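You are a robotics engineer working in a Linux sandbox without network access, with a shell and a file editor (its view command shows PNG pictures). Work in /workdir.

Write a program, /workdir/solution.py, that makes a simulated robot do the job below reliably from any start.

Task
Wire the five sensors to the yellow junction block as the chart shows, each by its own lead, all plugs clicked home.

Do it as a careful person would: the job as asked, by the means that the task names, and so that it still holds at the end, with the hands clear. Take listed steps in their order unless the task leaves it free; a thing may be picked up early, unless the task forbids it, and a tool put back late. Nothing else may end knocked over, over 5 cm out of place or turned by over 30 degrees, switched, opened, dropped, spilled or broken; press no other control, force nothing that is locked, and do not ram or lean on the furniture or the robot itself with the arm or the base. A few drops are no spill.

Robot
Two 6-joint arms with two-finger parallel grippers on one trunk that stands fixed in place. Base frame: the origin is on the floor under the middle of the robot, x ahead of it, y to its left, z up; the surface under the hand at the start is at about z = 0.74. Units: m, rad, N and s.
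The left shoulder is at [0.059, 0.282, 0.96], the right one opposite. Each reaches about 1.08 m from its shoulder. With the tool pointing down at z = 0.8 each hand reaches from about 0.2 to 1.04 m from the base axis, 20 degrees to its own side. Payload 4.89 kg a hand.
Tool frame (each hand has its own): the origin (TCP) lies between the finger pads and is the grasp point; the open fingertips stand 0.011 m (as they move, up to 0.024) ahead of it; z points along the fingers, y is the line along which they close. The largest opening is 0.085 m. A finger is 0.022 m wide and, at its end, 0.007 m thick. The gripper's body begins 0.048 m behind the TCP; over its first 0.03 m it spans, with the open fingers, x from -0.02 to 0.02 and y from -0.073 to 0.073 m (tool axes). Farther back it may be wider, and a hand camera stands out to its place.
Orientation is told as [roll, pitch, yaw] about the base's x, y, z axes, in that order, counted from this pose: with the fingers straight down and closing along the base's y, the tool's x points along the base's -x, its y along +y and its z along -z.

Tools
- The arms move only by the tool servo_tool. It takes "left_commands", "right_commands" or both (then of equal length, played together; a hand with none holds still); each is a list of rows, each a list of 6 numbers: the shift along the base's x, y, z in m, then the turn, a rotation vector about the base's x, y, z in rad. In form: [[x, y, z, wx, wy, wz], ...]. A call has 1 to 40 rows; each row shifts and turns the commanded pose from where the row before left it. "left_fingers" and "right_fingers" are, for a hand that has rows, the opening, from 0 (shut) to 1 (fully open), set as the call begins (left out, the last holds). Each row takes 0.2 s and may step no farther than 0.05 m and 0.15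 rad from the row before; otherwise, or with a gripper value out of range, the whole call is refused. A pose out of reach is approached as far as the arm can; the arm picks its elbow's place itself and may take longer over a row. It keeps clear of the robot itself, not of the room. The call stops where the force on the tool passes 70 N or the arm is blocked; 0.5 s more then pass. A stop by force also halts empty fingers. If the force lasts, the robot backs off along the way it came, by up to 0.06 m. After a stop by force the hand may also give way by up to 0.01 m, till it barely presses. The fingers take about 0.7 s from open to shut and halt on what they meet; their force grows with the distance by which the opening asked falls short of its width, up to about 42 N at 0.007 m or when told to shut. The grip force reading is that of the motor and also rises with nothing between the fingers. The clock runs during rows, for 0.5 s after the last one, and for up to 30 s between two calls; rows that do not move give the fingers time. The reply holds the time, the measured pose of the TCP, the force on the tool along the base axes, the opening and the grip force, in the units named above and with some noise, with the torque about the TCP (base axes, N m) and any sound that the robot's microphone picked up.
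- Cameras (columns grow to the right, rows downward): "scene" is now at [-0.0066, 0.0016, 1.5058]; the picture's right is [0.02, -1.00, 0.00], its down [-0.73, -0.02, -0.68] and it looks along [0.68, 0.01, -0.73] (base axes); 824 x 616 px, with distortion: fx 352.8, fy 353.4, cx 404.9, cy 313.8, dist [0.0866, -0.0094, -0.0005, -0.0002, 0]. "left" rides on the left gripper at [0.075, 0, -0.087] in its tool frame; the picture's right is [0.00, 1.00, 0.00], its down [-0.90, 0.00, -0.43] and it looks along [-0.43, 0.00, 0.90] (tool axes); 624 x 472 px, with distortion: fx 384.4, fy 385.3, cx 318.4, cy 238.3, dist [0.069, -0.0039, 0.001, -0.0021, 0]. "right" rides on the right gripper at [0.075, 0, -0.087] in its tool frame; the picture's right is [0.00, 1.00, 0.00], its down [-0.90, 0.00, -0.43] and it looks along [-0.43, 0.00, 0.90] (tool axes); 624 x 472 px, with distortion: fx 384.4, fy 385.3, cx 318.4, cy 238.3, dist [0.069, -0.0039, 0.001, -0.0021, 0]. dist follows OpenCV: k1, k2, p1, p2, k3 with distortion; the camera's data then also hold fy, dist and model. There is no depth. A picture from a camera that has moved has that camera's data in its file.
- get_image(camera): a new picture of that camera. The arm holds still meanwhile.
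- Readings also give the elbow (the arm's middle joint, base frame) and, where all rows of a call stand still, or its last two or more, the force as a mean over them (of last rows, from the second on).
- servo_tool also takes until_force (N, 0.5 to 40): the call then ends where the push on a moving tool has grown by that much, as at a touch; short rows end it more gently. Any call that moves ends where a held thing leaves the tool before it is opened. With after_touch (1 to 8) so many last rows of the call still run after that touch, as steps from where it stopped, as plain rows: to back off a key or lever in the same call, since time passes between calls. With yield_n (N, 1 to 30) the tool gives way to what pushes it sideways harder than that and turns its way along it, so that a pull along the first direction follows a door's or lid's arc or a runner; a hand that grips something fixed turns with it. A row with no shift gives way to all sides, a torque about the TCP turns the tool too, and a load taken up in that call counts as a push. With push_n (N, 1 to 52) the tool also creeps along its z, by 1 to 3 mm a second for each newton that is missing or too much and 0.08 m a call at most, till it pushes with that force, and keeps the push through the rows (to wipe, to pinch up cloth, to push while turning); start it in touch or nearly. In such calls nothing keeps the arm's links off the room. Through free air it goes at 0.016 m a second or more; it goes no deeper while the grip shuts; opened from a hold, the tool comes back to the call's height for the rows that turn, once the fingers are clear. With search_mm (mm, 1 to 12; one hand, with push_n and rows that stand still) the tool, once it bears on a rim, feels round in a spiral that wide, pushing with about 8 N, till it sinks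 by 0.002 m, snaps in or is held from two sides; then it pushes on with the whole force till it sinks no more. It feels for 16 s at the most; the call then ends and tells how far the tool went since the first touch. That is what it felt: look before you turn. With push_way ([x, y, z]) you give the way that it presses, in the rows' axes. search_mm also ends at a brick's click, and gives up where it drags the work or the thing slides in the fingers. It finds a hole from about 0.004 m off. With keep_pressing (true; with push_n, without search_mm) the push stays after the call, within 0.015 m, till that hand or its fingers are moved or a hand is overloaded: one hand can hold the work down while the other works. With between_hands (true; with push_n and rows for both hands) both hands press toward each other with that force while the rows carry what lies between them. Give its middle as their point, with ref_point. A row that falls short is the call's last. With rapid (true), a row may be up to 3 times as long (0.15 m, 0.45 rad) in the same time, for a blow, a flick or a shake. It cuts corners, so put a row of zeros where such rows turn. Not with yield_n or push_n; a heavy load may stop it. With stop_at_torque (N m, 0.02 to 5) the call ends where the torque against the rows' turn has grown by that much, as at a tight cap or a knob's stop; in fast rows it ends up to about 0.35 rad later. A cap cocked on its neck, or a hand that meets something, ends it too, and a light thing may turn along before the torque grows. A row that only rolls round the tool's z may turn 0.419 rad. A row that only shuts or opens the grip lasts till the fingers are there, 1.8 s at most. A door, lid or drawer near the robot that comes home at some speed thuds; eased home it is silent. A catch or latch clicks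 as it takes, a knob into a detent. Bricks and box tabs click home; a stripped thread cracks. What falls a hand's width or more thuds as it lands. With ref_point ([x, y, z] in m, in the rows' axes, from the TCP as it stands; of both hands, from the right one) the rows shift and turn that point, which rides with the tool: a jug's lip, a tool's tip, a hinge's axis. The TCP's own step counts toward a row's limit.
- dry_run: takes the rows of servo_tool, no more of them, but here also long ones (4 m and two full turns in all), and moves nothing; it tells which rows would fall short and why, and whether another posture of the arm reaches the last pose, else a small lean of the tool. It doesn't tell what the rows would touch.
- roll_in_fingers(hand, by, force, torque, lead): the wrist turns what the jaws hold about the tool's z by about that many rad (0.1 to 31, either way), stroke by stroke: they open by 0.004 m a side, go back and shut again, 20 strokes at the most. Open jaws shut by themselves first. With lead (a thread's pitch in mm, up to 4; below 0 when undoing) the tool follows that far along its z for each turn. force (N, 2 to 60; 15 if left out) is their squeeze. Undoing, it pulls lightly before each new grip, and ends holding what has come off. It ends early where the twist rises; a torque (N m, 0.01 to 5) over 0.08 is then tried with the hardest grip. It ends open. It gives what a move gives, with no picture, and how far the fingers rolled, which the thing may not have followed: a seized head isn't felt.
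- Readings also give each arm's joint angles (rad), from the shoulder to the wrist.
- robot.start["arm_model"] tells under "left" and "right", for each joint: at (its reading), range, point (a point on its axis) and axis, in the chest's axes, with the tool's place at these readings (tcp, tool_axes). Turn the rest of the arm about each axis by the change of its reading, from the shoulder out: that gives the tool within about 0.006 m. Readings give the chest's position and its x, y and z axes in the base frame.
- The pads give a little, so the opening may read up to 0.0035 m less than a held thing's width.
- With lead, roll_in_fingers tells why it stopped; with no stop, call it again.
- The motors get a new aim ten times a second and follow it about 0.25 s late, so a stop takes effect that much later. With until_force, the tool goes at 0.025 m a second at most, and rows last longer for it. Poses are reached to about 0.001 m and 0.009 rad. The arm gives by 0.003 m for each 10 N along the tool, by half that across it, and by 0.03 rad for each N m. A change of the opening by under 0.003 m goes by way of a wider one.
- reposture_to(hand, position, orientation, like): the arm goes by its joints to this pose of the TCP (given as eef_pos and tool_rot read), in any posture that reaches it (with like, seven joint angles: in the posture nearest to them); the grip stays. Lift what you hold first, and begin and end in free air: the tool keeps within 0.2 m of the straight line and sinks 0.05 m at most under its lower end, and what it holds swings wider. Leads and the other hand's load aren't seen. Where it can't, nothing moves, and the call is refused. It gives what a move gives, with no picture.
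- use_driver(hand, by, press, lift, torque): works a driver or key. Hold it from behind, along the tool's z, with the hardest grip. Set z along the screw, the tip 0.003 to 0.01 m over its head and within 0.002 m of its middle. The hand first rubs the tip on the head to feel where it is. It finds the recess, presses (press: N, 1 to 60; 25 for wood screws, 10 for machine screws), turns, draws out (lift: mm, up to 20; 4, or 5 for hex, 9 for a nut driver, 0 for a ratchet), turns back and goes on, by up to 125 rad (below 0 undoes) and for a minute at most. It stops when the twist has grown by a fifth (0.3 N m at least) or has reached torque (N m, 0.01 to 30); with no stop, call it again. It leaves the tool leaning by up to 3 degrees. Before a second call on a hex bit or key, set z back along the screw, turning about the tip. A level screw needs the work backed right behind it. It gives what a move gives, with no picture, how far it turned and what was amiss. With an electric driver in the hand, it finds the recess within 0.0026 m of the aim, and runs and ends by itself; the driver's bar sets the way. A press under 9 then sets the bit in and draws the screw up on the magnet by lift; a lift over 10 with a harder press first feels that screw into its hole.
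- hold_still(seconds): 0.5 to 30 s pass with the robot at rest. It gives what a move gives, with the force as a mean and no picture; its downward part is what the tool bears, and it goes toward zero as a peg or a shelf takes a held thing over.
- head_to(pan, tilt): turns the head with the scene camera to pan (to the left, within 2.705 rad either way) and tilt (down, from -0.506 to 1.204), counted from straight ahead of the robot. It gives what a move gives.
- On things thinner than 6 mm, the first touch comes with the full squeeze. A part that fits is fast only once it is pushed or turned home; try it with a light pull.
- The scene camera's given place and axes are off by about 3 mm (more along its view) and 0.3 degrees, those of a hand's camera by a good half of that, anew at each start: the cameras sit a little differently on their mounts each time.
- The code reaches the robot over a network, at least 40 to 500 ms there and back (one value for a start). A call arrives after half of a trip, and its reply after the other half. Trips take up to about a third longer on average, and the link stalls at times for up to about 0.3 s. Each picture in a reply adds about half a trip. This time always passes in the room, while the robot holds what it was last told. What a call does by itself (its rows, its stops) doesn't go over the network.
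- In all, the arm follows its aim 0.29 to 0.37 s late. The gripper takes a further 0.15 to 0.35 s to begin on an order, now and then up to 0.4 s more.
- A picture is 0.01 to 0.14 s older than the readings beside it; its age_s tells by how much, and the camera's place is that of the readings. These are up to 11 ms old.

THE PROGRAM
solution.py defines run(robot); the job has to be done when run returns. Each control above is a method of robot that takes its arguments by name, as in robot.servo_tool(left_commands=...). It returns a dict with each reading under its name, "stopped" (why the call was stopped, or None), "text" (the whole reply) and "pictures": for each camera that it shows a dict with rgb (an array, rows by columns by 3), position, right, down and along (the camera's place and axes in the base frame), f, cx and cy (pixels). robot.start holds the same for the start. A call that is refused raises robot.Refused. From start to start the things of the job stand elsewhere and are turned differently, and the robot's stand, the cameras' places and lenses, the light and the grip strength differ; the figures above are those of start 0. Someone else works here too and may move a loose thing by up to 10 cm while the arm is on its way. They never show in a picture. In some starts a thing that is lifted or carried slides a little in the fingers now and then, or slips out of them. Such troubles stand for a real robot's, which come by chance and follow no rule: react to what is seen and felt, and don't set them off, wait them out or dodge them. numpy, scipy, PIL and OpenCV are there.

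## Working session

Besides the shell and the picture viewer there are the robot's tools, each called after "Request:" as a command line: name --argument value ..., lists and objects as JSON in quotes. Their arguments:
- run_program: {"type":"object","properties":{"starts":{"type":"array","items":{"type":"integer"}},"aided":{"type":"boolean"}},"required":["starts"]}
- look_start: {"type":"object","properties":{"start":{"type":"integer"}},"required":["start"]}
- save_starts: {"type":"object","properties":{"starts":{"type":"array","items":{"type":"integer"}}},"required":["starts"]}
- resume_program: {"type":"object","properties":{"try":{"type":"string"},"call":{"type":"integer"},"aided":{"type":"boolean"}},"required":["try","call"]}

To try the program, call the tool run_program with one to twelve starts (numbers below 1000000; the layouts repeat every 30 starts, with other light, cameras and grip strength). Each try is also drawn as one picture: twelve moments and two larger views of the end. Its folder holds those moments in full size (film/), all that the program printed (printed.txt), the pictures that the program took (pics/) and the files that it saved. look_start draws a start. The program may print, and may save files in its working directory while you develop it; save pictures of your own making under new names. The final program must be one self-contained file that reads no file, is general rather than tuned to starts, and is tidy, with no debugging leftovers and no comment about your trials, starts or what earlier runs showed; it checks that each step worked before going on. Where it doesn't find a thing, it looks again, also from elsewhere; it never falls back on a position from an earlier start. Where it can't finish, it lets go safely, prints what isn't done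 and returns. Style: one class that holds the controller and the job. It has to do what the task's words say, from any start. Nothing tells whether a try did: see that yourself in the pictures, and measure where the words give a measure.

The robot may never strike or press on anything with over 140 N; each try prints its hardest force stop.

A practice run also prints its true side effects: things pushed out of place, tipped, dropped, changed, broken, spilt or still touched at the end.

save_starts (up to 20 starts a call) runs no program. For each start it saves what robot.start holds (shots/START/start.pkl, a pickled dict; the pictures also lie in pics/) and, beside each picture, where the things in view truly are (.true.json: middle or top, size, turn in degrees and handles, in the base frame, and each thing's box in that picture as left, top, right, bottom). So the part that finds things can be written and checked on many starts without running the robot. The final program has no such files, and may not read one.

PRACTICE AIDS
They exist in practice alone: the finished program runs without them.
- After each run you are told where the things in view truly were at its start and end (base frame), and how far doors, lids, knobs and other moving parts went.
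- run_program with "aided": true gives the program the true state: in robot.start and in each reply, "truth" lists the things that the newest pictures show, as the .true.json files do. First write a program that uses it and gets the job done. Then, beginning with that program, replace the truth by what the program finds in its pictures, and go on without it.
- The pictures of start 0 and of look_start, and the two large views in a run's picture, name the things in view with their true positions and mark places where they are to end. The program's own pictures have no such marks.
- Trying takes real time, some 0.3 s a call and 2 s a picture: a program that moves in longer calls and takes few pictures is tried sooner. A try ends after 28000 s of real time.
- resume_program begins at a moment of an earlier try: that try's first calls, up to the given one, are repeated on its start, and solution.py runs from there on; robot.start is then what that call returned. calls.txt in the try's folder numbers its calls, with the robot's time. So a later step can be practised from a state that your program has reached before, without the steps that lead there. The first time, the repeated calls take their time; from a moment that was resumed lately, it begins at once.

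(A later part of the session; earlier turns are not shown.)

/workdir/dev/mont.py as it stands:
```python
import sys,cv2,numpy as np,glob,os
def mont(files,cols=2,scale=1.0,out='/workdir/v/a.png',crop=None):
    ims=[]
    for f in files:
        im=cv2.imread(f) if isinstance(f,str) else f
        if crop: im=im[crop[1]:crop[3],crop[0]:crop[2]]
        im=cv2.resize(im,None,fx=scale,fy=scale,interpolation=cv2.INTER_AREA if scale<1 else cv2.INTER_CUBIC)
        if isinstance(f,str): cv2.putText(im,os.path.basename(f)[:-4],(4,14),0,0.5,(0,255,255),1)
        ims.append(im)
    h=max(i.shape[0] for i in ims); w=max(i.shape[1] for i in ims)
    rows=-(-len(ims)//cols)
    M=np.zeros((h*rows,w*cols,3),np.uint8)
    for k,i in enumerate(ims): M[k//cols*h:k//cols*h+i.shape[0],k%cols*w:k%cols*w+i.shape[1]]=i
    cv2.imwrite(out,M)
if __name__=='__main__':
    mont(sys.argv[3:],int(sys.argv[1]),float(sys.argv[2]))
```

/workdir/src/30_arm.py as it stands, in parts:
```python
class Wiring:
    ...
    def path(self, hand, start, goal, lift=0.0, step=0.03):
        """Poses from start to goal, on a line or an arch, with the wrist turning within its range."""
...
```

Request:
run_program --starts '[0,5,13,17,18,23]' --aided true

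```text
start 0: the program ran to its end; ended at 344 s after 140 calls; force stops 0; side effects: black lead b is still touched; picture: runs/021_start0/film.png
truly, at the start (base frame, m): green lead middle [0.666, 0.263, 0.743]; green plug middle [0.606, 0.153, 0.747], turned 155.0 degrees; green plug middle [0.65, 0.133, 0.747], turned -24.0 degrees; orange lead middle [0.733, -0.331, 0.743]; orange plug middle [0.723, -0.202, 0.747], turned -6.0 degrees; orange plug middle [0.771, -0.208, 0.747], turned -6.0 degrees; black lead middle [0.933, 0.364, 0.743]; black plug middle [0.868, 0.254, 0.747], turned 160.0 degrees; black plug middle [0.913, 0.237, 0.747], turned -20.0 degrees; blue lead middle [0.574, -0.32, 0.743]; blue plug middle [0.626, -0.202, 0.747], turned -35.0 degrees; blue plug middle [0.666, -0.23, 0.747], turned -34.0 degrees; red lead middle [0.769, 0.327, 0.743]; red plug middle [0.691, 0.225, 0.747], turned 153.0 degrees; red plug middle [0.734, 0.203, 0.747], turned -27.0 degrees
truly, at the end (base frame, m): green lead middle [0.666, 0.263, 0.743]; green plug middle [0.606, 0.153, 0.747], turned 155.0 degrees; green plug middle [0.65, 0.133, 0.747], turned -24.0 degrees; orange lead middle [0.733, -0.331, 0.743]; orange plug middle [0.723, -0.202, 0.747], turned -6.0 degrees; orange plug middle [0.771, -0.208, 0.747], turned -6.0 degrees; black lead middle [0.707, 0.215, 1.072]; black plug middle [0.711, 0.228, 0.862], turned -48.0 degrees; black plug middle [0.703, 0.187, 1.191], turned 49.0 degrees; blue lead middle [0.574, -0.32, 0.743]; blue plug middle [0.626, -0.202, 0.747], turned -35.0 degrees; blue plug middle [0.666, -0.23, 0.747], turned -34.0 degrees; red lead middle [0.769, 0.327, 0.743]; red plug middle [0.691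, 0.225, 0.747], turned 153.0 degrees; red plug middle [0.734, 0.203, 0.747], turned -27.0 degrees
solution.py:1372: RuntimeWarning: invalid value encountered in arccos
  log("  held", tag, ((t["centre"] - c) @ R * 1000).round(1), "tilt", np.degrees(np.arccos(abs((R @ h.way)[2]))).round(1), t["tilt"], "width", w.reading[hand + "_width"])
plugged 0 t 343.9

start 5: the program ran to its end; ended at 577 s after 224 calls; force stops 0; side effects: green lead b is still touched; picture: runs/021_start5/film.png
truly, at the start (base frame, m): green lead middle [0.672, 0.23, 0.743]; green plug middle [0.676, 0.102, 0.747], turned -168.0 degrees; green plug middle [0.723, 0.112, 0.747], turned 13.0 degrees; orange lead middle [0.916, -0.437, 0.743]; orange plug middle [0.87, -0.317, 0.747], turned 11.0 degrees; orange plug middle [0.917, -0.308, 0.747], turned 11.0 degrees; black lead middle [0.906, 0.249, 0.743]; black plug middle [0.864, 0.128, 0.747], turned 171.0 degrees; black plug middle [0.912, 0.121, 0.747], turned -8.0 degrees; blue lead middle [0.679, -0.466, 0.743]; blue plug middle [0.732, -0.349, 0.747], turned -35.0 degrees; blue plug middle [0.772, -0.377, 0.747], turned 145.0 degrees; red lead middle [0.793, 0.234, 0.743]; red plug middle [0.766, 0.108, 0.747], turned 179.0 degrees; red plug middle [0.814, 0.107, 0.747], turned -1.0 degrees
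truly, at the end (base frame, m): green lead middle [0.792, 0.269, 1.071]; green plug middle [0.788, 0.272, 0.857], turned 91.0 degrees; green plug middle [0.756, 0.272, 1.189], turned 135.0 degrees; orange lead middle [0.916, -0.437, 0.743]; orange plug middle [0.87, -0.317, 0.747], turned 11.0 degrees; orange plug middle [0.917, -0.308, 0.747], turned 11.0 degrees; black lead middle [0.906, 0.249, 0.743]; black plug middle [0.87, 0.127, 0.748], turned 1.0 degrees; black plug middle [0.912, 0.121, 0.747], turned -8.0 degrees; red lead middle [0.857, -0.127, 0.809]; red plug middle [0.766, -0.1, 0.789], turned 133.0 degrees; red plug middle [0.901, -0.212, 0.819], turned 60.0 degrees
plugged 2 t 576.6

start 13: the program ran to its end; ended at 601 s after 234 calls; force stops 0; side effects: green lead a is still touched; picture: runs/021_start13/film.png
truly, at the start (base frame, m): green lead middle [0.742, 0.417, 0.743]; green plug middle [0.654, 0.324, 0.747], turned 147.0 degrees; green plug middle [0.695, 0.298, 0.747], turned -32.0 degrees; orange lead middle [0.81, -0.251, 0.743]; orange plug middle [0.848, -0.128, 0.747], turned -28.0 degrees; orange plug middle [0.891, -0.151, 0.747], turned -28.0 degrees; black lead middle [0.848, 0.303, 0.743]; black plug middle [0.82, 0.178, 0.747], turned 179.0 degrees; black plug middle [0.868, 0.177, 0.747], turned -1.0 degrees; blue lead middle [0.685, -0.307, 0.743]; blue plug middle [0.681, -0.178, 0.747], turned -9.0 degrees; blue plug middle [0.729, -0.186, 0.747], turned 171.0 degrees; red lead middle [0.839, 0.387, 0.745]; red plug middle [0.794, 0.266, 0.747], turned 171.0 degrees; red plug middle [0.842, 0.259, 0.747], turned 169.0 degrees
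truly, at the end (base frame, m): green lead middle [0.782, 0.299, 1.07]; green plug middle [0.754, 0.302, 1.192], turned 138.0 degrees; green plug middle [0.796, 0.293, 0.856], turned 42.0 degrees; orange lead middle [0.81, -0.251, 0.743]; orange plug middle [0.848, -0.128, 0.747], turned -28.0 degrees; orange plug middle [0.891, -0.151, 0.747], turned -28.0 degrees; black lead middle [0.85, 0.302, 0.743]; black plug middle [0.825, 0.175, 0.748], turned 173.0 degrees; black plug middle [0.868, 0.177, 0.747], turned -1.0 degrees; blue lead middle [0.685, -0.307, 0.743]; blue plug middle [0.681, -0.178, 0.747], turned -9.0 degrees; blue plug middle [0.729, -0.186, 0.747], turned 171.0 degrees; red lead middle [0.884, 0.041, 0.843]; red plug middle [0.9, -0.062, 0.819], turned 89.0 degrees; red plug middle [0.766, 0.05, 0.789], turned 125.0 degrees
plugged 2 t 600.6

start 17: the program ran to its end; ended at 1014 s after 404 calls; force stops 0; side effects: blue lead a is still touched; picture: runs/021_start17/film.png
truly, at the start (base frame, m): green lead middle [0.525, 0.389, 0.743]; green plug middle [0.556, 0.264, 0.747], turned -155.0 degrees; green plug middle [0.6, 0.285, 0.747], turned 25.0 degrees; orange lead middle [0.788, -0.313, 0.743]; orange plug middle [0.714, -0.208, 0.747], turned 25.0 degrees; orange plug middle [0.758, -0.188, 0.747], turned 25.0 degrees; black lead middle [0.732, 0.284, 0.743]; black plug middle [0.712, 0.157, 0.747], turned -178.0 degrees; black plug middle [0.76, 0.159, 0.747], turned 2.0 degrees; blue lead middle [0.497, -0.26, 0.741]; blue plug middle [0.54, -0.139, 0.747], turned -31.0 degrees; blue plug middle [0.581, -0.163, 0.747], turned -31.0 degrees; red lead middle [0.641, 0.428, 0.743]; red plug middle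 [0.683, 0.307, 0.747], turned -150.0 degrees; red plug middle [0.725, 0.33, 0.747], turned 30.0 degrees
truly, at the end (base frame, m): green lead middle [0.786, 0.061, 0.822]; green plug middle [0.667, -0.005, 0.789], turned 88.0 degrees; green plug middle [0.8, 0.162, 0.819], turned 124.0 degrees; orange lead middle [0.759, 0.143, 0.823]; orange plug middle [0.801, 0.106, 0.819], turned 16.0 degrees; orange plug middle [0.666, 0.162, 0.789], turned 170.0 degrees; black lead middle [0.789, -0.028, 0.829]; black plug middle [0.666, -0.062, 0.789], turned 97.0 degrees; black plug middle [0.8, 0.05, 0.819], turned 134.0 degrees; blue lead middle [0.718, -0.192, 1.069]; blue plug middle [0.692, -0.176, 1.189], turned 94.0 degrees; blue plug middle [0.711, -0.215, 0.862], turned -26.0 degrees; red lead middle [0.783, 0.038, 0.834]; red plug middle [0.8, -0.062, 0.819], turned 95.0 degrees; red plug middle [0.666, 0.05, 0.789], turned 122.0 degrees
plugged 8 t 1014.3

start 18: the program ran to its end; ended at 638 s after 265 calls; force stops 0; side effects: green lead a is still touched; picture: runs/021_start18/film.png
truly, at the start (base frame, m): green lead middle [0.476, 0.303, 0.744]; green plug middle [0.426, 0.184, 0.747], turned 168.0 degrees; green plug middle [0.473, 0.175, 0.747], turned 170.0 degrees; orange lead middle [0.702, -0.403, 0.743]; orange plug middle [0.681, -0.276, 0.747], turned -1.0 degrees; orange plug middle [0.729, -0.277, 0.747], turned -1.0 degrees; black lead middle [0.677, 0.318, 0.743]; black plug middle [0.649, 0.193, 0.747], turned 178.0 degrees; black plug middle [0.697, 0.191, 0.747], turned -2.0 degrees; blue lead middle [0.389, -0.292, 0.74]; blue plug middle [0.428, -0.169, 0.747], turned -29.0 degrees; blue plug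 middle [0.47, -0.193, 0.747], turned -29.0 degrees; red lead middle [0.514, 0.283, 0.745]; red plug middle [0.55, 0.16, 0.747], turned 25.0 degrees; red plug middle [0.592, 0.181, 0.747], turned 27.0 degrees; wiring chart middle [0.886, 0.052, 0.873], turned -89.0 degrees
truly, at the end (base frame, m): green lead middle [0.7, 0.194, 1.061]; green plug middle [0.67, 0.177, 1.183], turned 119.0 degrees; green plug middle [0.698, 0.212, 0.851], turned -180.0 degrees; orange lead middle [0.702, -0.403, 0.743]; orange plug middle [0.681, -0.276, 0.747], turned -1.0 degrees; orange plug middle [0.729, -0.277, 0.747], turned -1.0 degrees; black lead middle [0.639, -0.098, 0.809]; black plug middle [0.7, -0.05, 0.819], turned 135.0 degrees; black plug middle [0.567, -0.161, 0.789], turned 59.0 degrees; blue lead middle [0.389, -0.292, 0.74]; blue plug middle [0.428, -0.169, 0.747], turned -29.0 degrees; blue plug middle [0.47, -0.193, 0.747], turned -29.0 degrees; red lead middle [0.681, -0.057, 0.828]; red plug middle [0.701, -0.161, 0.819], turned 112.0 degrees; red plug middle [0.567, -0.05, 0.789], turned 145.0 degrees; wiring chart middle [0.886, 0.052, 0.873], turned -89.0 degrees
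plugged 4 t 638.4

start 23: the program ran to its end; ended at 956 s after 347 calls; force stops 0; side effects: blue lead a is still touched; picture: runs/021_start23/film.png
truly, at the start (base frame, m): green lead middle [0.393, 0.176, 0.74]; green plug middle [0.429, 0.052, 0.747], turned -152.0 degrees; green plug middle [0.471, 0.074, 0.747], turned -152.0 degrees; orange lead middle [0.645, -0.407, 0.743]; orange plug middle [0.584, -0.294, 0.747], turned 17.0 degrees; orange plug middle [0.63, -0.28, 0.747], turned 18.0 degrees; black lead middle [0.666, 0.303, 0.745]; black plug middle [0.67, 0.175, 0.747], turned -166.0 degrees; black plug middle [0.717, 0.184, 0.747], turned -166.0 degrees; blue lead middle [0.391, -0.402, 0.74]; blue plug middle [0.448, -0.287, 0.747], turned -38.0 degrees; blue plug middle [0.486, -0.316, 0.747], turned -38.0 degrees; red lead middle [0.591, 0.329, 0.744]; red plug middle [0.528, 0.208, 0.747], turned 161.0 degrees; red plug middle [0.578, 0.209, 0.747], turned -22.0 degrees; wiring chart middle [0.911, -0.065, 0.873], turned -81.0 degrees
truly, at the end (base frame, m): green lead middle [0.678, -0.05, 0.839]; green plug middle [0.699, 0.062, 0.819], turned 147.0 degrees; green plug middle [0.566, -0.106, 0.789], turned -150.0 degrees; orange lead middle [0.656, 0.043, 0.821]; orange plug middle [0.701, 0.006, 0.819], turned 3.0 degrees; orange plug middle [0.566, 0.062, 0.789], turned 135.0 degrees; black lead middle [0.649, -0.117, 0.82]; black plug middle [0.7, -0.05, 0.819], turned 120.0 degrees; black plug middle [0.567, -0.161, 0.789], turned 63.0 degrees; blue lead middle [0.654, -0.293, 1.069]; blue plug middle [0.631, -0.277, 1.191], turned 64.0 degrees; blue plug middle [0.651, -0.316, 0.855], turned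 -38.0 degrees; red lead middle [0.6, -0.156, 0.843]; red plug middle [0.566, -0.05, 0.789], turned -47.0 degrees; red plug middle [0.699, -0.163, 0.819], turned 122.0 degrees
plugged 8 t 956.0
```

```bash
cd /workdir; for s in 0 5 13 17 18 23; do echo "== $s"; grep -E "hang |TROUBLE|!|tight|pinch" runs/021_start$s/log.txt | grep -v "not seen clearly\|hang still" | cut -c1-150 | tail -12; done; python - <<'EOF'
import pickle,sys
sys.path.insert(0,'dev')
from mont import mont
ims=[]
for s in (0,5,13,17):
    H=pickle.load(open(f'runs/021_start{s}/hang.pkl','rb'))
    ims+=([v.rgb[...,::-1].copy() for v in H[-1]['views']]*2)[:3]
mont(ims,3,0.65)
EOF
```

```text
== 0
 109.1 c41   hang off [26.  0.  9.] err [ -3.5 -14.6  13.1] tilt 0.0 4 doubt 0.8339
 135.6 c51   hang off [30. 15. -4.] err [-0.   1.  -0.3] tilt 0.0 4 doubt 0.1409
 138.0 c53   hang off [30. 15. -4.] err [ 0.2  1.4 -0.7] tilt 0.0 4 doubt 0.1452
 169.8 c67   hang off [ 66. -69. -40.] err [ 69.8 -97.7 -55.3] tilt 0.0 36 doubt 0.6961
 191.8 c76   hang off [ 1. 29. 11.] err [ 6.4 -0.3 -5.6] tilt 0.0 36 doubt 0.5265
 213.2 c85   hang off [ 68. -39. -38.] err [ 72.9 -67.5 -53.3] tilt 0.0 36 doubt 0.5875
 234.4 c94   hang off [ 2. 26. 11.] err [ 6.7 -0.5 -5. ] tilt 0.0 36 doubt 0.5316
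 255.9 c103   hang off [ 68. -39. -38.] err [ 73.5 -67.5 -53.5] tilt 0.0 36 doubt 0.5801
 277.6 c112   hang off [ 29. -28. -33.] err [ 35.2 -57.1 -48. ] tilt 0.0 36 doubt 0.584
 299.2 c121   hang off [ 67. -38. -38.] err [ 72.6 -67.  -53.6] tilt 0.0 36 doubt 0.5847
 320.7 c130   hang off [ 29. -27. -28.] err [ 33.8 -54.4 -43.8] tilt 0.0 36 doubt 0.5524
 342.0 c139   hang off [ 30. -27. -29.] err [ 34.8 -54.6 -44.6] tilt 0.0 36 doubt 0.5317
== 5
 265.1 c99   hang off [22. 32. -1.] err [ 1.2  2.2 -0.6] tilt 0.0 2 doubt 0.1724
 268.2 c101   hang off [23. 33. -2.] err [ 1.6  2.9 -1.6] tilt 0.0 2 doubt 0.1709
 336.1 c132 TROUBLE the green plug did not click home
 359.6 c145 TROUBLE the green plug did not click home
 376.1 c153    !  ['heard: pop']
 406.8 c163   hang off [17. 11.  6.] err [-2.6  0.3 -4.3] tilt 0.0 27 doubt 0.4281
 434.2 c173   hang off [18. 11.  7.] err [-3.4 -0.5 -4.5] tilt 0.0 27 doubt 0.4225
 462.1 c183   hang off [17. 11.  6.] err [-2.6 -0.9 -3.9] tilt 0.0 27 doubt 0.4263
 490.0 c193   hang off [18. 12.  6.] err [-2.8  0.4 -3.8] tilt 0.0 27 doubt 0.4268
 518.0 c203   hang off [16. 11.  7.] err [-3.4 -1.  -4. ] tilt 0.0 27 doubt 0.4263
 546.1 c213   hang off [17. 12.  7.] err [-3.1 -0.4 -3.7] tilt 0.0 27 doubt 0.423
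 574.1 c223   hang off [18. 11.  7.] err [-2.6 -0.9 -3.5] tilt 0.0 27 doubt 0.4267
== 13
 273.1 c102   hang off [30. 13. -5.] err [ 0.7  1.4 -1.9] tilt 0.0 5 doubt 0.145
 276.2 c104   hang off [31. 14. -5.] err [ 1.2  1.8 -2.5] tilt 0.0 5 doubt 0.1486
 350.7 c140 TROUBLE the green plug did not click home
 375.2 c153 TROUBLE the green plug did not click home
 394.1 c163    !  ['heard: pop']
 426.3 c173   hang off [31. -1.  7.] err [ 1.1 -2.1 -2.9] tilt 0.0 28 doubt 0.476
 455.2 c183   hang off [30. -2.  2.] err [ 0.4 -2.3 -7.9] tilt 0.0 28 doubt 0.4818
 484.1 c193   hang off [30.  0.  2.] err [ 0.1 -2.6 -8.5] tilt 0.0 28 doubt 0.4862
 512.6 c203   hang off [31. -0.  3.] err [ 1.4 -2.1 -8.5] tilt 0.0 28 doubt 0.4857
 541.2 c213   hang off [31.  0.  3.] err [ 1.1 -1.6 -8.3] tilt 0.0 28 doubt 0.4833
 569.8 c223   hang off [31.  0.  2.] err [ 0.5 -1.5 -8.2] tilt 0.0 28 doubt 0.4926
 598.2 c233   hang off [30.  1.  2.] err [ 0.9 -2.  -8.2] tilt 0.0 28 doubt 0.4865
== 17
 783.3 c319    ! stopped in row 8 (right hand): the held thing left the tool; the commanded pose is now the ['heard: thud']
 786.0 c319 TROUBLE the right hand was stopped: stopped in row 8 (right hand): the held thing left the tool; the commanded pose is now the measured on
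 849.1 c341   hang off [ 23. -21.  -1.] err [ 0.4 -0.3 -0.4] tilt 0.0 3 doubt 0.1044
 852.1 c343   hang off [ 23. -22.  -1.] err [ 0.9 -0.6 -0.8] tilt 0.0 3 doubt 0.1067
 863.3 c349    ! stopped in row 8 (right hand): the held thing left the tool; the commanded pose is now the ['heard: thud']
 865.5 c349 TROUBLE the blue plug has slipped out of the right hand
 891.9 c358   hang off [  7. -19.  13.] err [ 2.7  6.5 -3.1] tilt 0.0 46 doubt 0.5594
 915.7 c367   hang off [  8. -20.  14.] err [ 2.5  6.4 -3.2] tilt 0.0 46 doubt 0.5634
 939.7 c376   hang off [  9. -20.  15.] err [ 2.3  6.  -2.2] tilt 0.0 46 doubt 0.5596
 963.7 c385   hang off [  8. -19.  13.] err [ 2.   5.8 -3.3] tilt 0.0 46 doubt 0.5587
 987.8 c394   hang off [  7. -19.  13.] err [ 2.1  6.3 -3.3] tilt 0.0 46 doubt 0.5569
1011.6 c403   hang off [  8. -19.  13.] err [ 2.4  5.8 -2.9] tilt 0.0 46 doubt 0.5488
== 18
 439.7 c186   hang off [24. 17.  5.] err [ 5.1 -2.9 -1.6] tilt 0.0 37 doubt 0.2643
 463.3 c195   hang off [21. 15.  3.] err [ 4.9 -3.2 -1.6] tilt 0.0 37 doubt 0.2713
 466.2 c197   hang off [21. 15.  3.] err [ 5.2 -3.6 -1.9] tilt 0.0 37 doubt 0.2694
 489.6 c206   hang off [23. 15.  5.] err [ 4.6 -2.2 -1. ] tilt 0.0 37 doubt 0.2731
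 492.6 c208   hang off [23. 15.  5.] err [ 4.7 -2.6 -1.4] tilt 0.0 37 doubt 0.269
 516.1 c217   hang off [21. 15.  5.] err [ 5.3 -2.7 -1.2] tilt 0.0 37 doubt 0.273
 519.0 c219   hang off [22. 14.  4.] err [ 5.4 -3.1 -1.6] tilt 0.0 37 doubt 0.2694
 542.6 c228   hang off [18. 19.  3.] err [ 5.4 -1.7 -2.2] tilt 0.0 37 doubt 0.3403
 565.9 c237   hang off [18. 21.  3.] err [ 5.9 -1.4 -1.6] tilt 0.0 37 doubt 0.337
 589.1 c246   hang off [19. 22.  4.] err [ 5.9 -1.5 -1.9] tilt 0.0 36 doubt 0.3334
 612.4 c255   hang off [19. 19.  2.] err [ 5.5 -1.4 -1.8] tilt 0.0 36 doubt 0.3412
 635.8 c264   hang off [17. 21.  3.] err [ 4.8 -0.7 -2. ] tilt 0.0 36 doubt 0.3574
== 23
 693.6 c258    tight right -0.0098 0.0384 0 10 11
 699.7 c261    !  ['right hand out of reach, approached as far as the arm can: row 4 (row 4: joint 4 at its end (1 is at the shoulder); short by 0.008
 715.0 c265   hang off [ 10. -21.   4.] err [ 2.3  5.5 -4.3] tilt 0.0 36 doubt 0.5388
 741.7 c274   hang off [  8. -19.   5.] err [ 1.5  5.8 -2.8] tilt 0.0 36 doubt 0.3252
 768.0 c283   hang off [  8. -20.   6.] err [ 1.7  5.3 -2.8] tilt 0.0 36 doubt 0.3265
 794.2 c292   hang off [  9. -20.   5.] err [ 2.1  5.2 -3.1] tilt 0.0 36 doubt 0.3258
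 820.7 c301   hang off [  9. -19.   6.] err [ 2.3  5.6 -3.5] tilt 0.0 36 doubt 0.3211
 847.1 c310   hang off [  9. -20.   6.] err [ 2.1  5.1 -3.4] tilt 0.0 36 doubt 0.3158
 873.5 c319   hang off [  8. -20.   5.] err [ 2.4  6.5 -3. ] tilt 0.0 36 doubt 0.3185
 899.8 c328   hang off [  8. -21.   6.] err [ 2.   6.2 -3.2] tilt 0.0 36 doubt 0.3142
 926.2 c337   hang off [  8. -20.   6.] err [ 1.6  5.2 -2.8] tilt 0.0 36 doubt 0.3091
 952.7 c346   hang off [  9. -21.   6.] err [ 2.3  5.3 -3.3] tilt 0.0 36 doubt 0.3149
```

View /workdir/v/a.png

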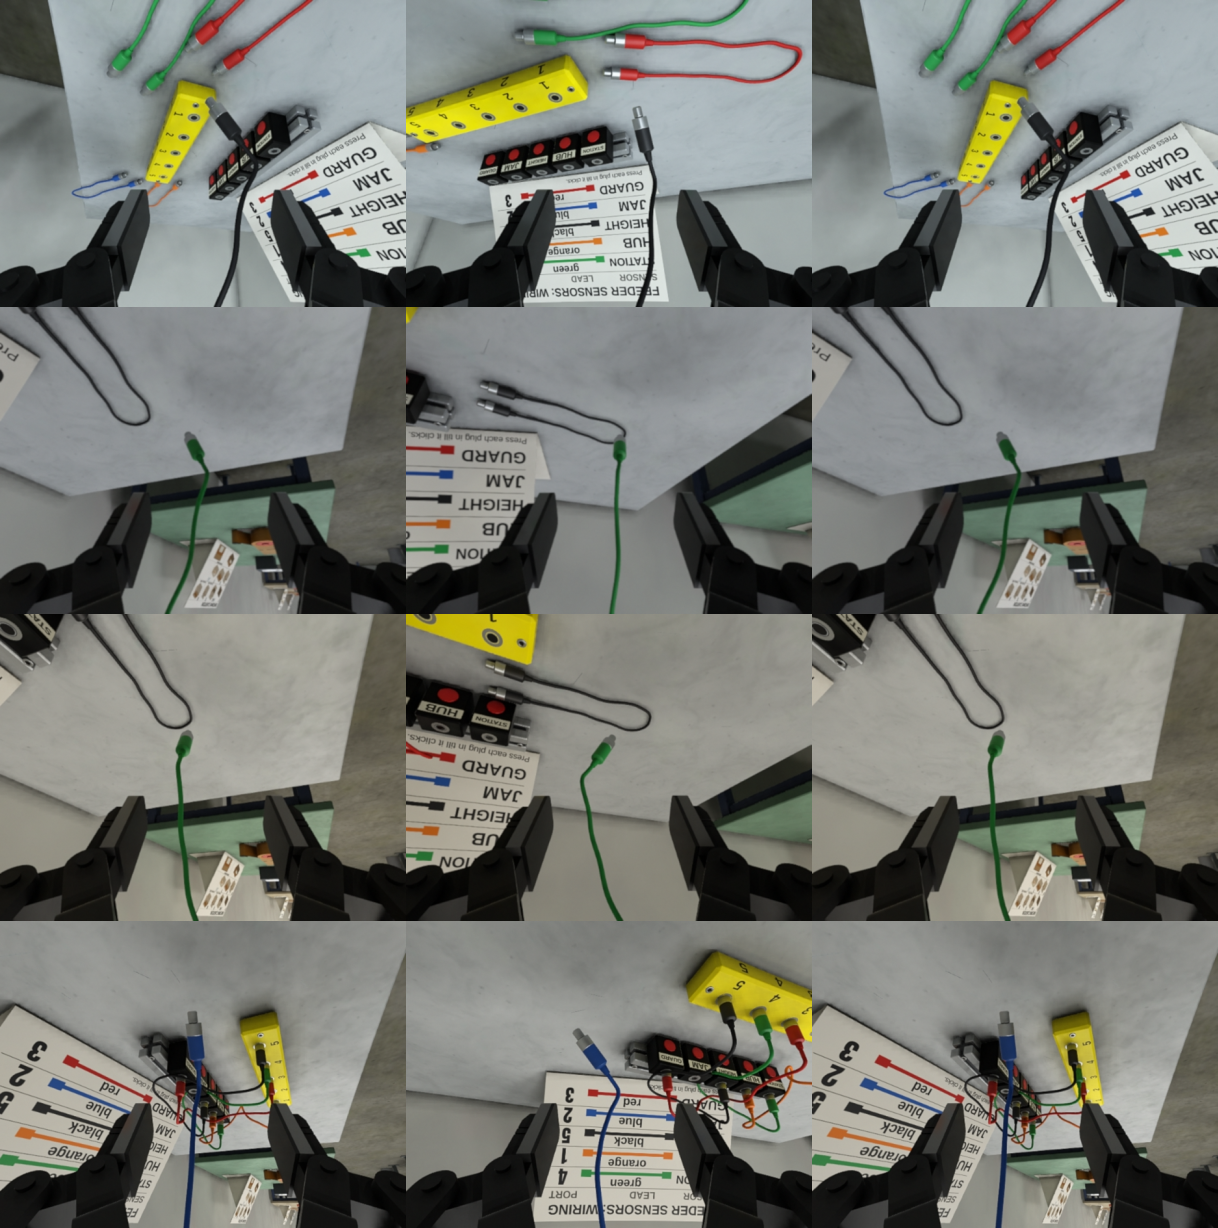

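```bash
cd /workdir; grep -v "seen\|STEP" runs/021_start5/log.txt | sed -n '/^ 26[58]/,/^ 376/p' | cut -c1-150; echo; grep -v "seen\|STEP" runs/021_start13/log.txt | sed -n '/^ 276/,/^ 394/p' | cut -c1-150 | grep -v leaning; echo; grep -B9 -m1 "^ 439.7" runs/021_start18/log.txt | cut -c1-180;  grep -B12 -m1 "^ 715.0" runs/021_start23/log.txt | cut -c1-180; python - <<'EOF'
import pickle,sys
sys.path.insert(0,'dev')
from mont import mont
ims=[]
for s in (5,13):
    H=pickle.load(open(f'runs/021_start{s}/held.pkl','rb'))
    ims+=[h['view'].rgb[...,::-1].copy() for h in H if h['tag']=='over'][-3:]
mont(ims,3,0.75)
EOF
```

```text
 265.1 c99   hang off [22. 32. -1.] err [ 1.2  2.2 -0.6] tilt 0.0 2 doubt 0.1724
 268.2 c101   hang off [23. 33. -2.] err [ 1.6  2.9 -1.6] tilt 0.0 2 doubt 0.1709
 276.0 c104   grip right 0.0149 33.1 {colour=green seam=[0.003  0.     0.0253] way=[0.5721 0.     0.8202] sound=True failures=0}
 276.0 c105   held grip [ 1.2  0.6 -3.9] tilt 0.2 2 width 0.0149
 276.0 c105   leaning left ('sensor', 0) 45.0 0.0116 0.1087
 276.0 c105   leaning right ('port', 3) 45.0 0.0118 0.1329
 285.8 c109   held over [-0.5 -0.9  0.2] tilt 0.2 0 width 0.0149
 293.7 c113   touch 0.0064 [-2.   1.   2.7]
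 298.9 c114   push True 0.0143 [-4.4  0.2 24.9] [-0.001   0.0002]
 305.3 c118   pull True 0.0143 0.0143 [-0.3  1.1  0.4]
 309.3 c120   leaning right ('port', 3) 45.0 0.0118 0.1329
 318.1 c124   held over [ 1.2  0.  -3.3] tilt 0.4 2 width 0.0149
 327.2 c129   touch 0.0038 [ 0.2 -0.5  0.7]
 330.8 c130   push False 0.0037 [1.3 0.7 0.7] [-0.0006 -0.0005]
 333.2 c131   pull False 0.0037 -0.0035 [-0.8  1.2  0.4]
 336.1 c132 TROUBLE the green plug did not click home
 337.8 c133   leaning right ('port', 3) 45.0 0.0118 0.1329
 340.7 c136   held over [ 1.   0.3 -3.2] tilt 0.8 3 width 0.0149
 349.6 c141   touch 0.0039 [-0.1  0.5  1.4]
 352.9 c142   push False 0.0038 [-0.3  0.8  2.1] [ 0.0001 -0.0003]
 356.6 c144   pull False 0.0038 -0.0041 [-0.2 -0.1 -0.7]
 359.6 c145 TROUBLE the green plug did not click home
 361.3 c146   leaning right ('port', 3) 45.0 0.0118 0.1329
 363.6 c147   leaning left ('sensor', 0) 45.0 0.0122 0.1046
 376.1 c151   grip left 0.0149 34.1 {colour=green seam=[0.0031 0.     0.0256] way=[0.5737 0.     0.8191] sound=True failures=0}

 276.2 c104   hang off [31. 14. -5.] err [ 1.2  1.8 -2.5] tilt 0.0 5 doubt 0.1486
 287.0 c109   grip right 0.0141 41.6 {colour=green seam=[ 0.0033 -0.      0.0253] way=[ 0.5737 -0.      0.8191] sound=True failures=0}
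 287.0 c110   held grip [ 0.3 -0.5 -3.2] tilt 0.1 4 width 0.0141
 296.9 c114   held over [-0.2  0.4 -0.1] tilt 0.2 1 width 0.0149
 306.2 c119   touch 0.0055 [ 2.  -1.2  4.1]
 311.5 c120   push True 0.0136 [-1.8 -1.2 25. ] [-0.0014 -0.    ]
 317.5 c124   pull True 0.0137 0.0136 [ 1.   0.1 -0.8]
 329.9 c130   held over [ 0.5 -0.5 -3. ] tilt 0.4 4 width 0.0141
 339.2 c135   touch 0.0037 [ 0.4 -0.2  1. ]
 342.7 c136   push False 0.0037 [1.1 0.  2.5] [-0.0001 -0.0008]
 347.7 c139   pull False 0.0036 -0.004 [0.1 0.3 0. ]
 350.7 c140 TROUBLE the green plug did not click home
 355.5 c144   held over [ 0.  -0.  -3.1] tilt 0.4 5 width 0.0141
 364.8 c149   touch 0.0034 [-0.2  0.   1. ]
 368.5 c150   push False 0.0034 [ 0.  -0.5  2. ] [0.0009 0.0001]
 372.3 c152   pull False 0.0035 -0.0045 [ 0.5  0.1 -0.9]
 375.2 c153 TROUBLE the green plug did not click home
 394.1 c161   grip left 0.0149 42.0 {colour=green seam=[0.0029 0.     0.0254] way=[ 0.5704 -0.      0.8214] sound=True failures=0}

 399.5 c167   hang off [ 12. -19.   8.] err [ 0.5  0.5 -0.1] tilt 0.0 3 doubt 0.1197
 402.2 c169   hang off [ 12. -18.   8.] err [ 0.7  0.8 -0.3] tilt 0.0 3 doubt 0.1194
 412.6 c174   grip right 0.0148 22.4 {colour=green seam=[ 0.0031 -0.      0.0252] way=[0.5704 0.     0.8214] sound=True failures=0}
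 412.6 c175   held grip [ 0.7 -0.1 -0.8] tilt 0.1 2 width 0.0148
 412.6 c175 STEP green ['left', 'right'] False
 412.6 c175   leaning left ('sensor', 0) 45.0 0.0116 0.1099
 412.6 c175   leaning right ('port', 3) 90.0 0.0108 0.0888
 412.6 c175   meeting [0.12, 0.24, 0.1, 0.8, 0.8, 0.065] 0.0949 0.5295
 436.7 c184   hang off [24. 17.  6.] err [ 4.9 -2.6 -1.3] tilt 0.0 37 doubt 0.2668
 439.7 c186   hang off [24. 17.  5.] err [ 5.1 -2.9 -1.6] tilt 0.0 37 doubt 0.2643
 675.0 c250   hang off [ 12. -29.   1.] err [-0.1 -0.8 -0.7] tilt 0.0 2 doubt 0.126
 678.6 c252   hang off [ 12. -29.   1.] err [ 0.3 -0.9 -1.1] tilt 0.0 2 doubt 0.1378
 687.5 c255   grip left 0.0148 34.8 {colour=blue seam=[0.0032 0.     0.0258] way=[0.5753 0.     0.8179] sound=True failures=0}
 687.5 c256   held grip [ 0.6 -0.8 -0.6] tilt 0.2 2 width 0.0148
 687.5 c256 STEP blue ['right', 'left'] False
 687.5 c256   leaning left ('port', 1) 90.0 0.0105 0.1054
 687.5 c256   leaning right ('sensor', 3) -45.0 -0.0607 -0.0067
 687.5 c256   meeting [0.08, -0.2, 0.14, 0.8, 0.5, 0.055] 0.0264 2.2711
 687.5 c256    tight right -0.0205 0.0686 10 4 11
 691.9 c257    tight right -0.0197 0.145 0 1 3
 693.6 c258    tight right -0.0098 0.0384 0 10 11
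 699.7 c261    !  ['right hand out of reach, approached as far as the arm can: row 4 (row 4: joint 4 at its end (1 is at the shoulder); short by 0.008 m and 0.0 rad)']
 715.0 c265   hang off [ 10. -21.   4.] err [ 2.3  5.5 -4.3] tilt 0.0 36 doubt 0.5388
```

View /workdir/v/a.png

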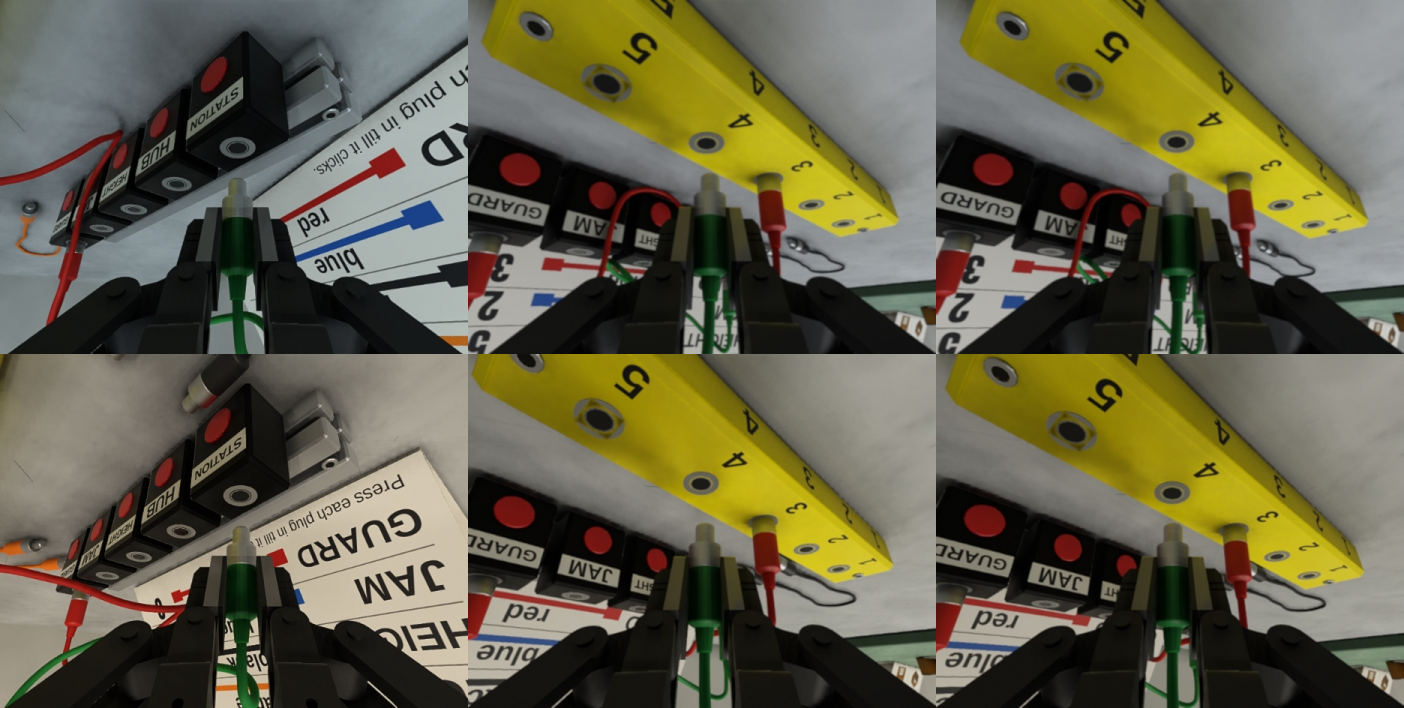

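```bash
cd /workdir; ls; wc -l src/*.py dev/*.py; cat build.sh; cat src/00_head.py src/10_pictures.py
```

```text
__pycache__
build.sh
dev
old
pics
runs
shots
solution.py
src
start0
v
  123 src/00_head.py
   82 src/10_pictures.py
   46 src/15_rings.py
   80 src/17_chart.py
  151 src/20_plugs.py
  265 src/30_arm.py
  126 src/40_survey.py
   49 src/50_find.py
  144 src/60_grasp.py
  121 src/65_hang.py
   77 src/70_insert.py
   83 src/80_job.py
   43 dev/base.py
   22 dev/cam.py
   30 dev/col.py
   25 dev/exp1.py
   30 dev/exp2.py
   65 dev/hooks.py
   15 dev/load.py
   16 dev/mont.py
   17 dev/o.py
   17 dev/stats.py
   13 dev/t1.py
    6 dev/t2.py
   15 dev/t3.py
   16 dev/t4.py
   37 dev/t5.py
   25 dev/t_survey.py
 1739 total
#!/bin/bash
cd /workdir; cat src/*.py dev/hooks.py > solution.py; python -m py_compile solution.py && wc -l solution.py
"""Wire five sensors to the yellow junction block as the chart shows.

A plug lies flat and a socket faces up, so one hand grips a plug at a slant and tips it
upright in the air. It lifts the lead till the other plug hangs free, and the other hand
takes that one. Then one plug goes into the sensor and the other into the port.
"""
import itertools
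from types import SimpleNamespace as Record

import cv2
import numpy as np
from scipy import ndimage
from scipy.optimize import least_squares, linear_sum_assignment
from scipy.spatial import cKDTree
from scipy.spatial.transform import Rotation

HANDS = ("left", "right")
UP = np.array([0.0, 0.0, 1.0])
HAND_DOWN = np.diag([-1.0, 1.0, -1.0])

# The hand, in its tool frame.
FULL_OPENING = 0.085
PAD_CORNER = np.array([-0.011, 0.0, 0.0235])
CAMERA_PLACE = np.array([0.075, 0.0, -0.0877])
CAMERA_AXES = np.array([[0.0, 1.0, 0.0], [-0.903, 0.0, -0.43], [-0.43, 0.0, 0.903]]).T

# A plug, along its axis from the seam between the coloured body and the metal collar.
PLUG_RADIUS, NOSE_RADIUS, SLEEVE_RADIUS, CABLE_RADIUS = 0.0075, 0.0045, 0.0048, 0.0022
TIP, SHOULDER, BODY_END, SLEEVE_END = 0.0225, 0.012, -0.025, -0.0345

# Handling: the opening round a plug, the usual grip on it (tool frame), and how far below
# one plug's seam the other one's hangs.
PLUG_OPENING, HANG = 0.028, 0.3425
USUAL_GRIP = Record(seam=np.array([0.003, 0.0, 0.0255]), way=np.array([np.sin(0.61), 0.0, np.cos(0.61)]))

# The table's front edge and its sides, from the block's middle port.
TABLE_FRONT, TABLE_SIDE = -0.176, 0.75

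# The block and the sensors.
SOCKETS, SOCKET_PITCH, BLOCK_HEIGHT, SENSOR_HEIGHT = 5, 0.056, 0.032, 0.062
HOLE_RADIUS, RING_RADIUS = 0.0048, 0.0094

# The chart: the length of a lead's bar, and the distance between its rows.
BAR_LENGTH, ROW_PITCH = 0.2008, 0.0416

HUES = {"red": 1.5, "orange": 23.5, "yellow": 54.5, "green": 133.0, "blue": 220.0}
LEADS = ("green", "orange", "black", "blue", "red")


class Trouble(Exception):
    """A step did not work out."""


def other_hand(hand):
    return HANDS[hand == "left"]


def side_of(hand):
    return 1 if hand == "left" else -1


def unit(v):
    v = np.asarray(v, float)
    return v / np.maximum(np.linalg.norm(v, axis=-1, keepdims=True), 1e-12)


def dot(a, b):
    return np.sum(a * b, axis=-1)


def level(angle):
    """The horizontal unit vector at this angle from the base's x."""
    angle = np.asarray(angle, float)
    return np.stack([np.cos(angle), np.sin(angle), np.zeros_like(angle)], -1)


def bearing(v):
    return np.arctan2(v[..., 1], v[..., 0])


def wrapped(angle):
    return (angle + np.pi) % (2 * np.pi) - np.pi


def axes_from(z, x):
    """Axes (as columns) with this z, and with x as near to the given one as it can be."""
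    z = unit(z)
    x = unit(x - z * dot(x, z)[..., None])
    z = np.broadcast_to(z, x.shape)
    return np.stack([x, np.cross(z, x), z], -1)


def turn_between(first, second):
    return Rotation.from_matrix(second @ first.T).as_rotvec()


def grid(*values):
    """All combinations of the values, as one flat array for each."""
    return [g.ravel() for g in np.meshgrid(*values, indexing="ij")]


def box(centre, half, axes=np.eye(3)):
    return Record(centre=np.asarray(centre, float), half=np.asarray(half, float), axes=axes)


def distance_to_box(points, solid):
    beyond = np.abs((points - solid.centre) @ solid.axes) - solid.half
    return np.linalg.norm(np.maximum(beyond, 0), axis=-1) + np.minimum(beyond.max(-1), 0)


def hand_balls(opening):
    """Balls (x, y, z, radius) that cover the hand; the first twelve are the fingertips."""
    pad, back = opening / 2, 0.0125 * (opening / FULL_OPENING) ** 2.5
    tips = [(x, y * (pad + 0.0065), z - back, 0.0065) for x in (-0.005, 0.005) for y in (-1, 1) for z in (0.017, 0.006, -0.005)]
    links = [(0, pad + 0.018, -0.016 - back, 0.013), (0, pad * 0.8 + 0.035, -0.033 - back, 0.009),
             (0, pad * 0.5 + 0.047, -0.049 - back, 0.009), (0, pad * 0.2 + 0.057, -0.065 - back, 0.010),
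             (0, 0.018, -0.068, 0.021), (0, 0.022, -0.088, 0.022)]
    links += [(x, pad * share + 0.006, z - back, 0.011) for x in (-0.009, 0.009) for share, z in ((1, -0.024), (0.7, -0.044))]
    body = [(0, 0, z, 0.041) for z in (-0.122, -0.16, -0.2, -0.242, -0.265)]
    body += [(-0.040, 0, -0.092, 0.021), (-0.040, 0, -0.108, 0.021), (0.081, 0, -0.097, 0.021), (0.052, 0, -0.114, 0.009)]
    return np.array(tips + [(x, side * y, z, r) for x, y, z, r in links for side in (-1, 1)] + body)


def project(view, points):
    """The pixels at which a view shows points of the base frame."""
    local = (np.asarray(points, float) - view.place) @ view.axes
    depth = np.maximum(local[..., 2], 1e-3)
    x, y = np.clip(local[..., 0] / depth, -2, 2), np.clip(local[..., 1] / depth, -2, 2)
    k1, k2, p1, p2, k3 = view.dist
    r2 = np.minimum(x * x + y * y, 3.0)
    gain = 1 + r2 * (k1 + r2 * (k2 + r2 * k3))
    u = x * gain + 2 * p1 * x * y + p2 * (r2 + 2 * x * x)
    v = y * gain + p1 * (r2 + 2 * y * y) + 2 * p2 * x * y
    return np.stack([u, v], -1) * view.lens[[0, 1], [0, 1]] + view.lens[:2, 2]


def rays(view, pixels):
    pixels = np.asarray(pixels, float)
    flat = cv2.undistortPoints(pixels.reshape(-1, 1, 2), view.lens, view.dist).reshape(-1, 2)
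    return unit(np.c_[flat, np.ones(len(flat))] @ view.axes.T).reshape(pixels.shape[:-1] + (3,))


def at_height(view, pixels, z):
    way = rays(view, pixels)
    return view.place + way * ((z - view.place[2]) / np.minimum(way[..., 2], -1e-3))[..., None]


def meeting_point(sightings):
    """The point nearest to the rays of (view, pixel) pairs."""
    across = [np.eye(3) - np.outer(way, way) for way in (rays(view, pixel) for view, pixel in sightings)]
    return np.linalg.solve(sum(across), sum(a @ view.place for a, (view, _) in zip(across, sightings)))


def sample(view, layer, points):
    """What a layer of a view shows at points of the base frame; zero outside the picture."""
    pixels = project(view, points).astype(np.float32)
    flat = np.zeros((-(-pixels[..., 0].size // 1024) * 1024, 2), np.float32)
    flat[:pixels[..., 0].size] = pixels.reshape(-1, 2)
    values = cv2.remap(layer, flat.reshape(-1, 1024, 2), None, cv2.INTER_LINEAR)
    return values.reshape((len(flat),) + layer.shape[2:])[:pixels[..., 0].size].reshape(pixels.shape[:-1] + layer.shape[2:])


def sheet(centre, down, right, half_down, half_right, step):
    """A regular array of points on a plane, to draw a view on."""
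    rows, columns = (np.arange(-round(half / step), round(half / step) + 1) * step for half in (half_down, half_right))
    return centre + rows[:, None, None] * down + columns[None, :, None] * right


def balanced(rgb, white=None):
    """The picture scaled so that its grey surfaces are (1, 1, 1), and that scale."""
    image = cv2.GaussianBlur(rgb.astype(np.float32), (0, 0), 0.6)
    if white is None:
        some = image[::3, ::3].reshape(-1, 3)
        top = some.max(1)
        plain = top - some.min(1) < 0.27 * top
        white = np.median(some[plain & (top > 0.55 * np.percentile(top[plain], 90))], 0)
    return image / white, white


def colour_layer(view, colour):
    """For each pixel, from 0 to 1, how surely it has this colour."""
    if colour not in view.layers:
        hue, saturation, value = cv2.split(cv2.cvtColor(view.image, cv2.COLOR_RGB2HSV))
        if colour == "black":
            share = np.clip((0.62 - value) / 0.24, 0, 1) * np.clip((0.16 - saturation * value) / 0.06, 0, 1)
        else:
            width = 14 if colour in ("red", "orange", "yellow") else 36
            near = np.clip((width - np.abs((hue - HUES[colour] + 180) % 360 - 180)) / (0.4 * width), 0, 1)
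            share = near * np.clip((saturation - 0.2) / 0.32, 0, 1) * np.clip((saturation * value - 0.05) / 0.06, 0, 1)
        view.layers[colour] = (share * view.clear).astype(np.float32)
    return view.layers[colour]


def blobs(mask, least):
    """The pixels (column, row) of each connected patch of a mask, largest first."""
    count, labels, stats, _ = cv2.connectedComponentsWithStats(mask.astype(np.uint8))
    order = sorted((k for k in range(1, count) if stats[k, 4] >= least), key=lambda k: -stats[k, 4])
    return [np.argwhere(labels == k)[:, ::-1].astype(float) for k in order]


def long_axis(points):
    middle = points.mean(0)
    return middle, np.linalg.eigh(np.cov((points - middle).T))[1][:, -1]
```

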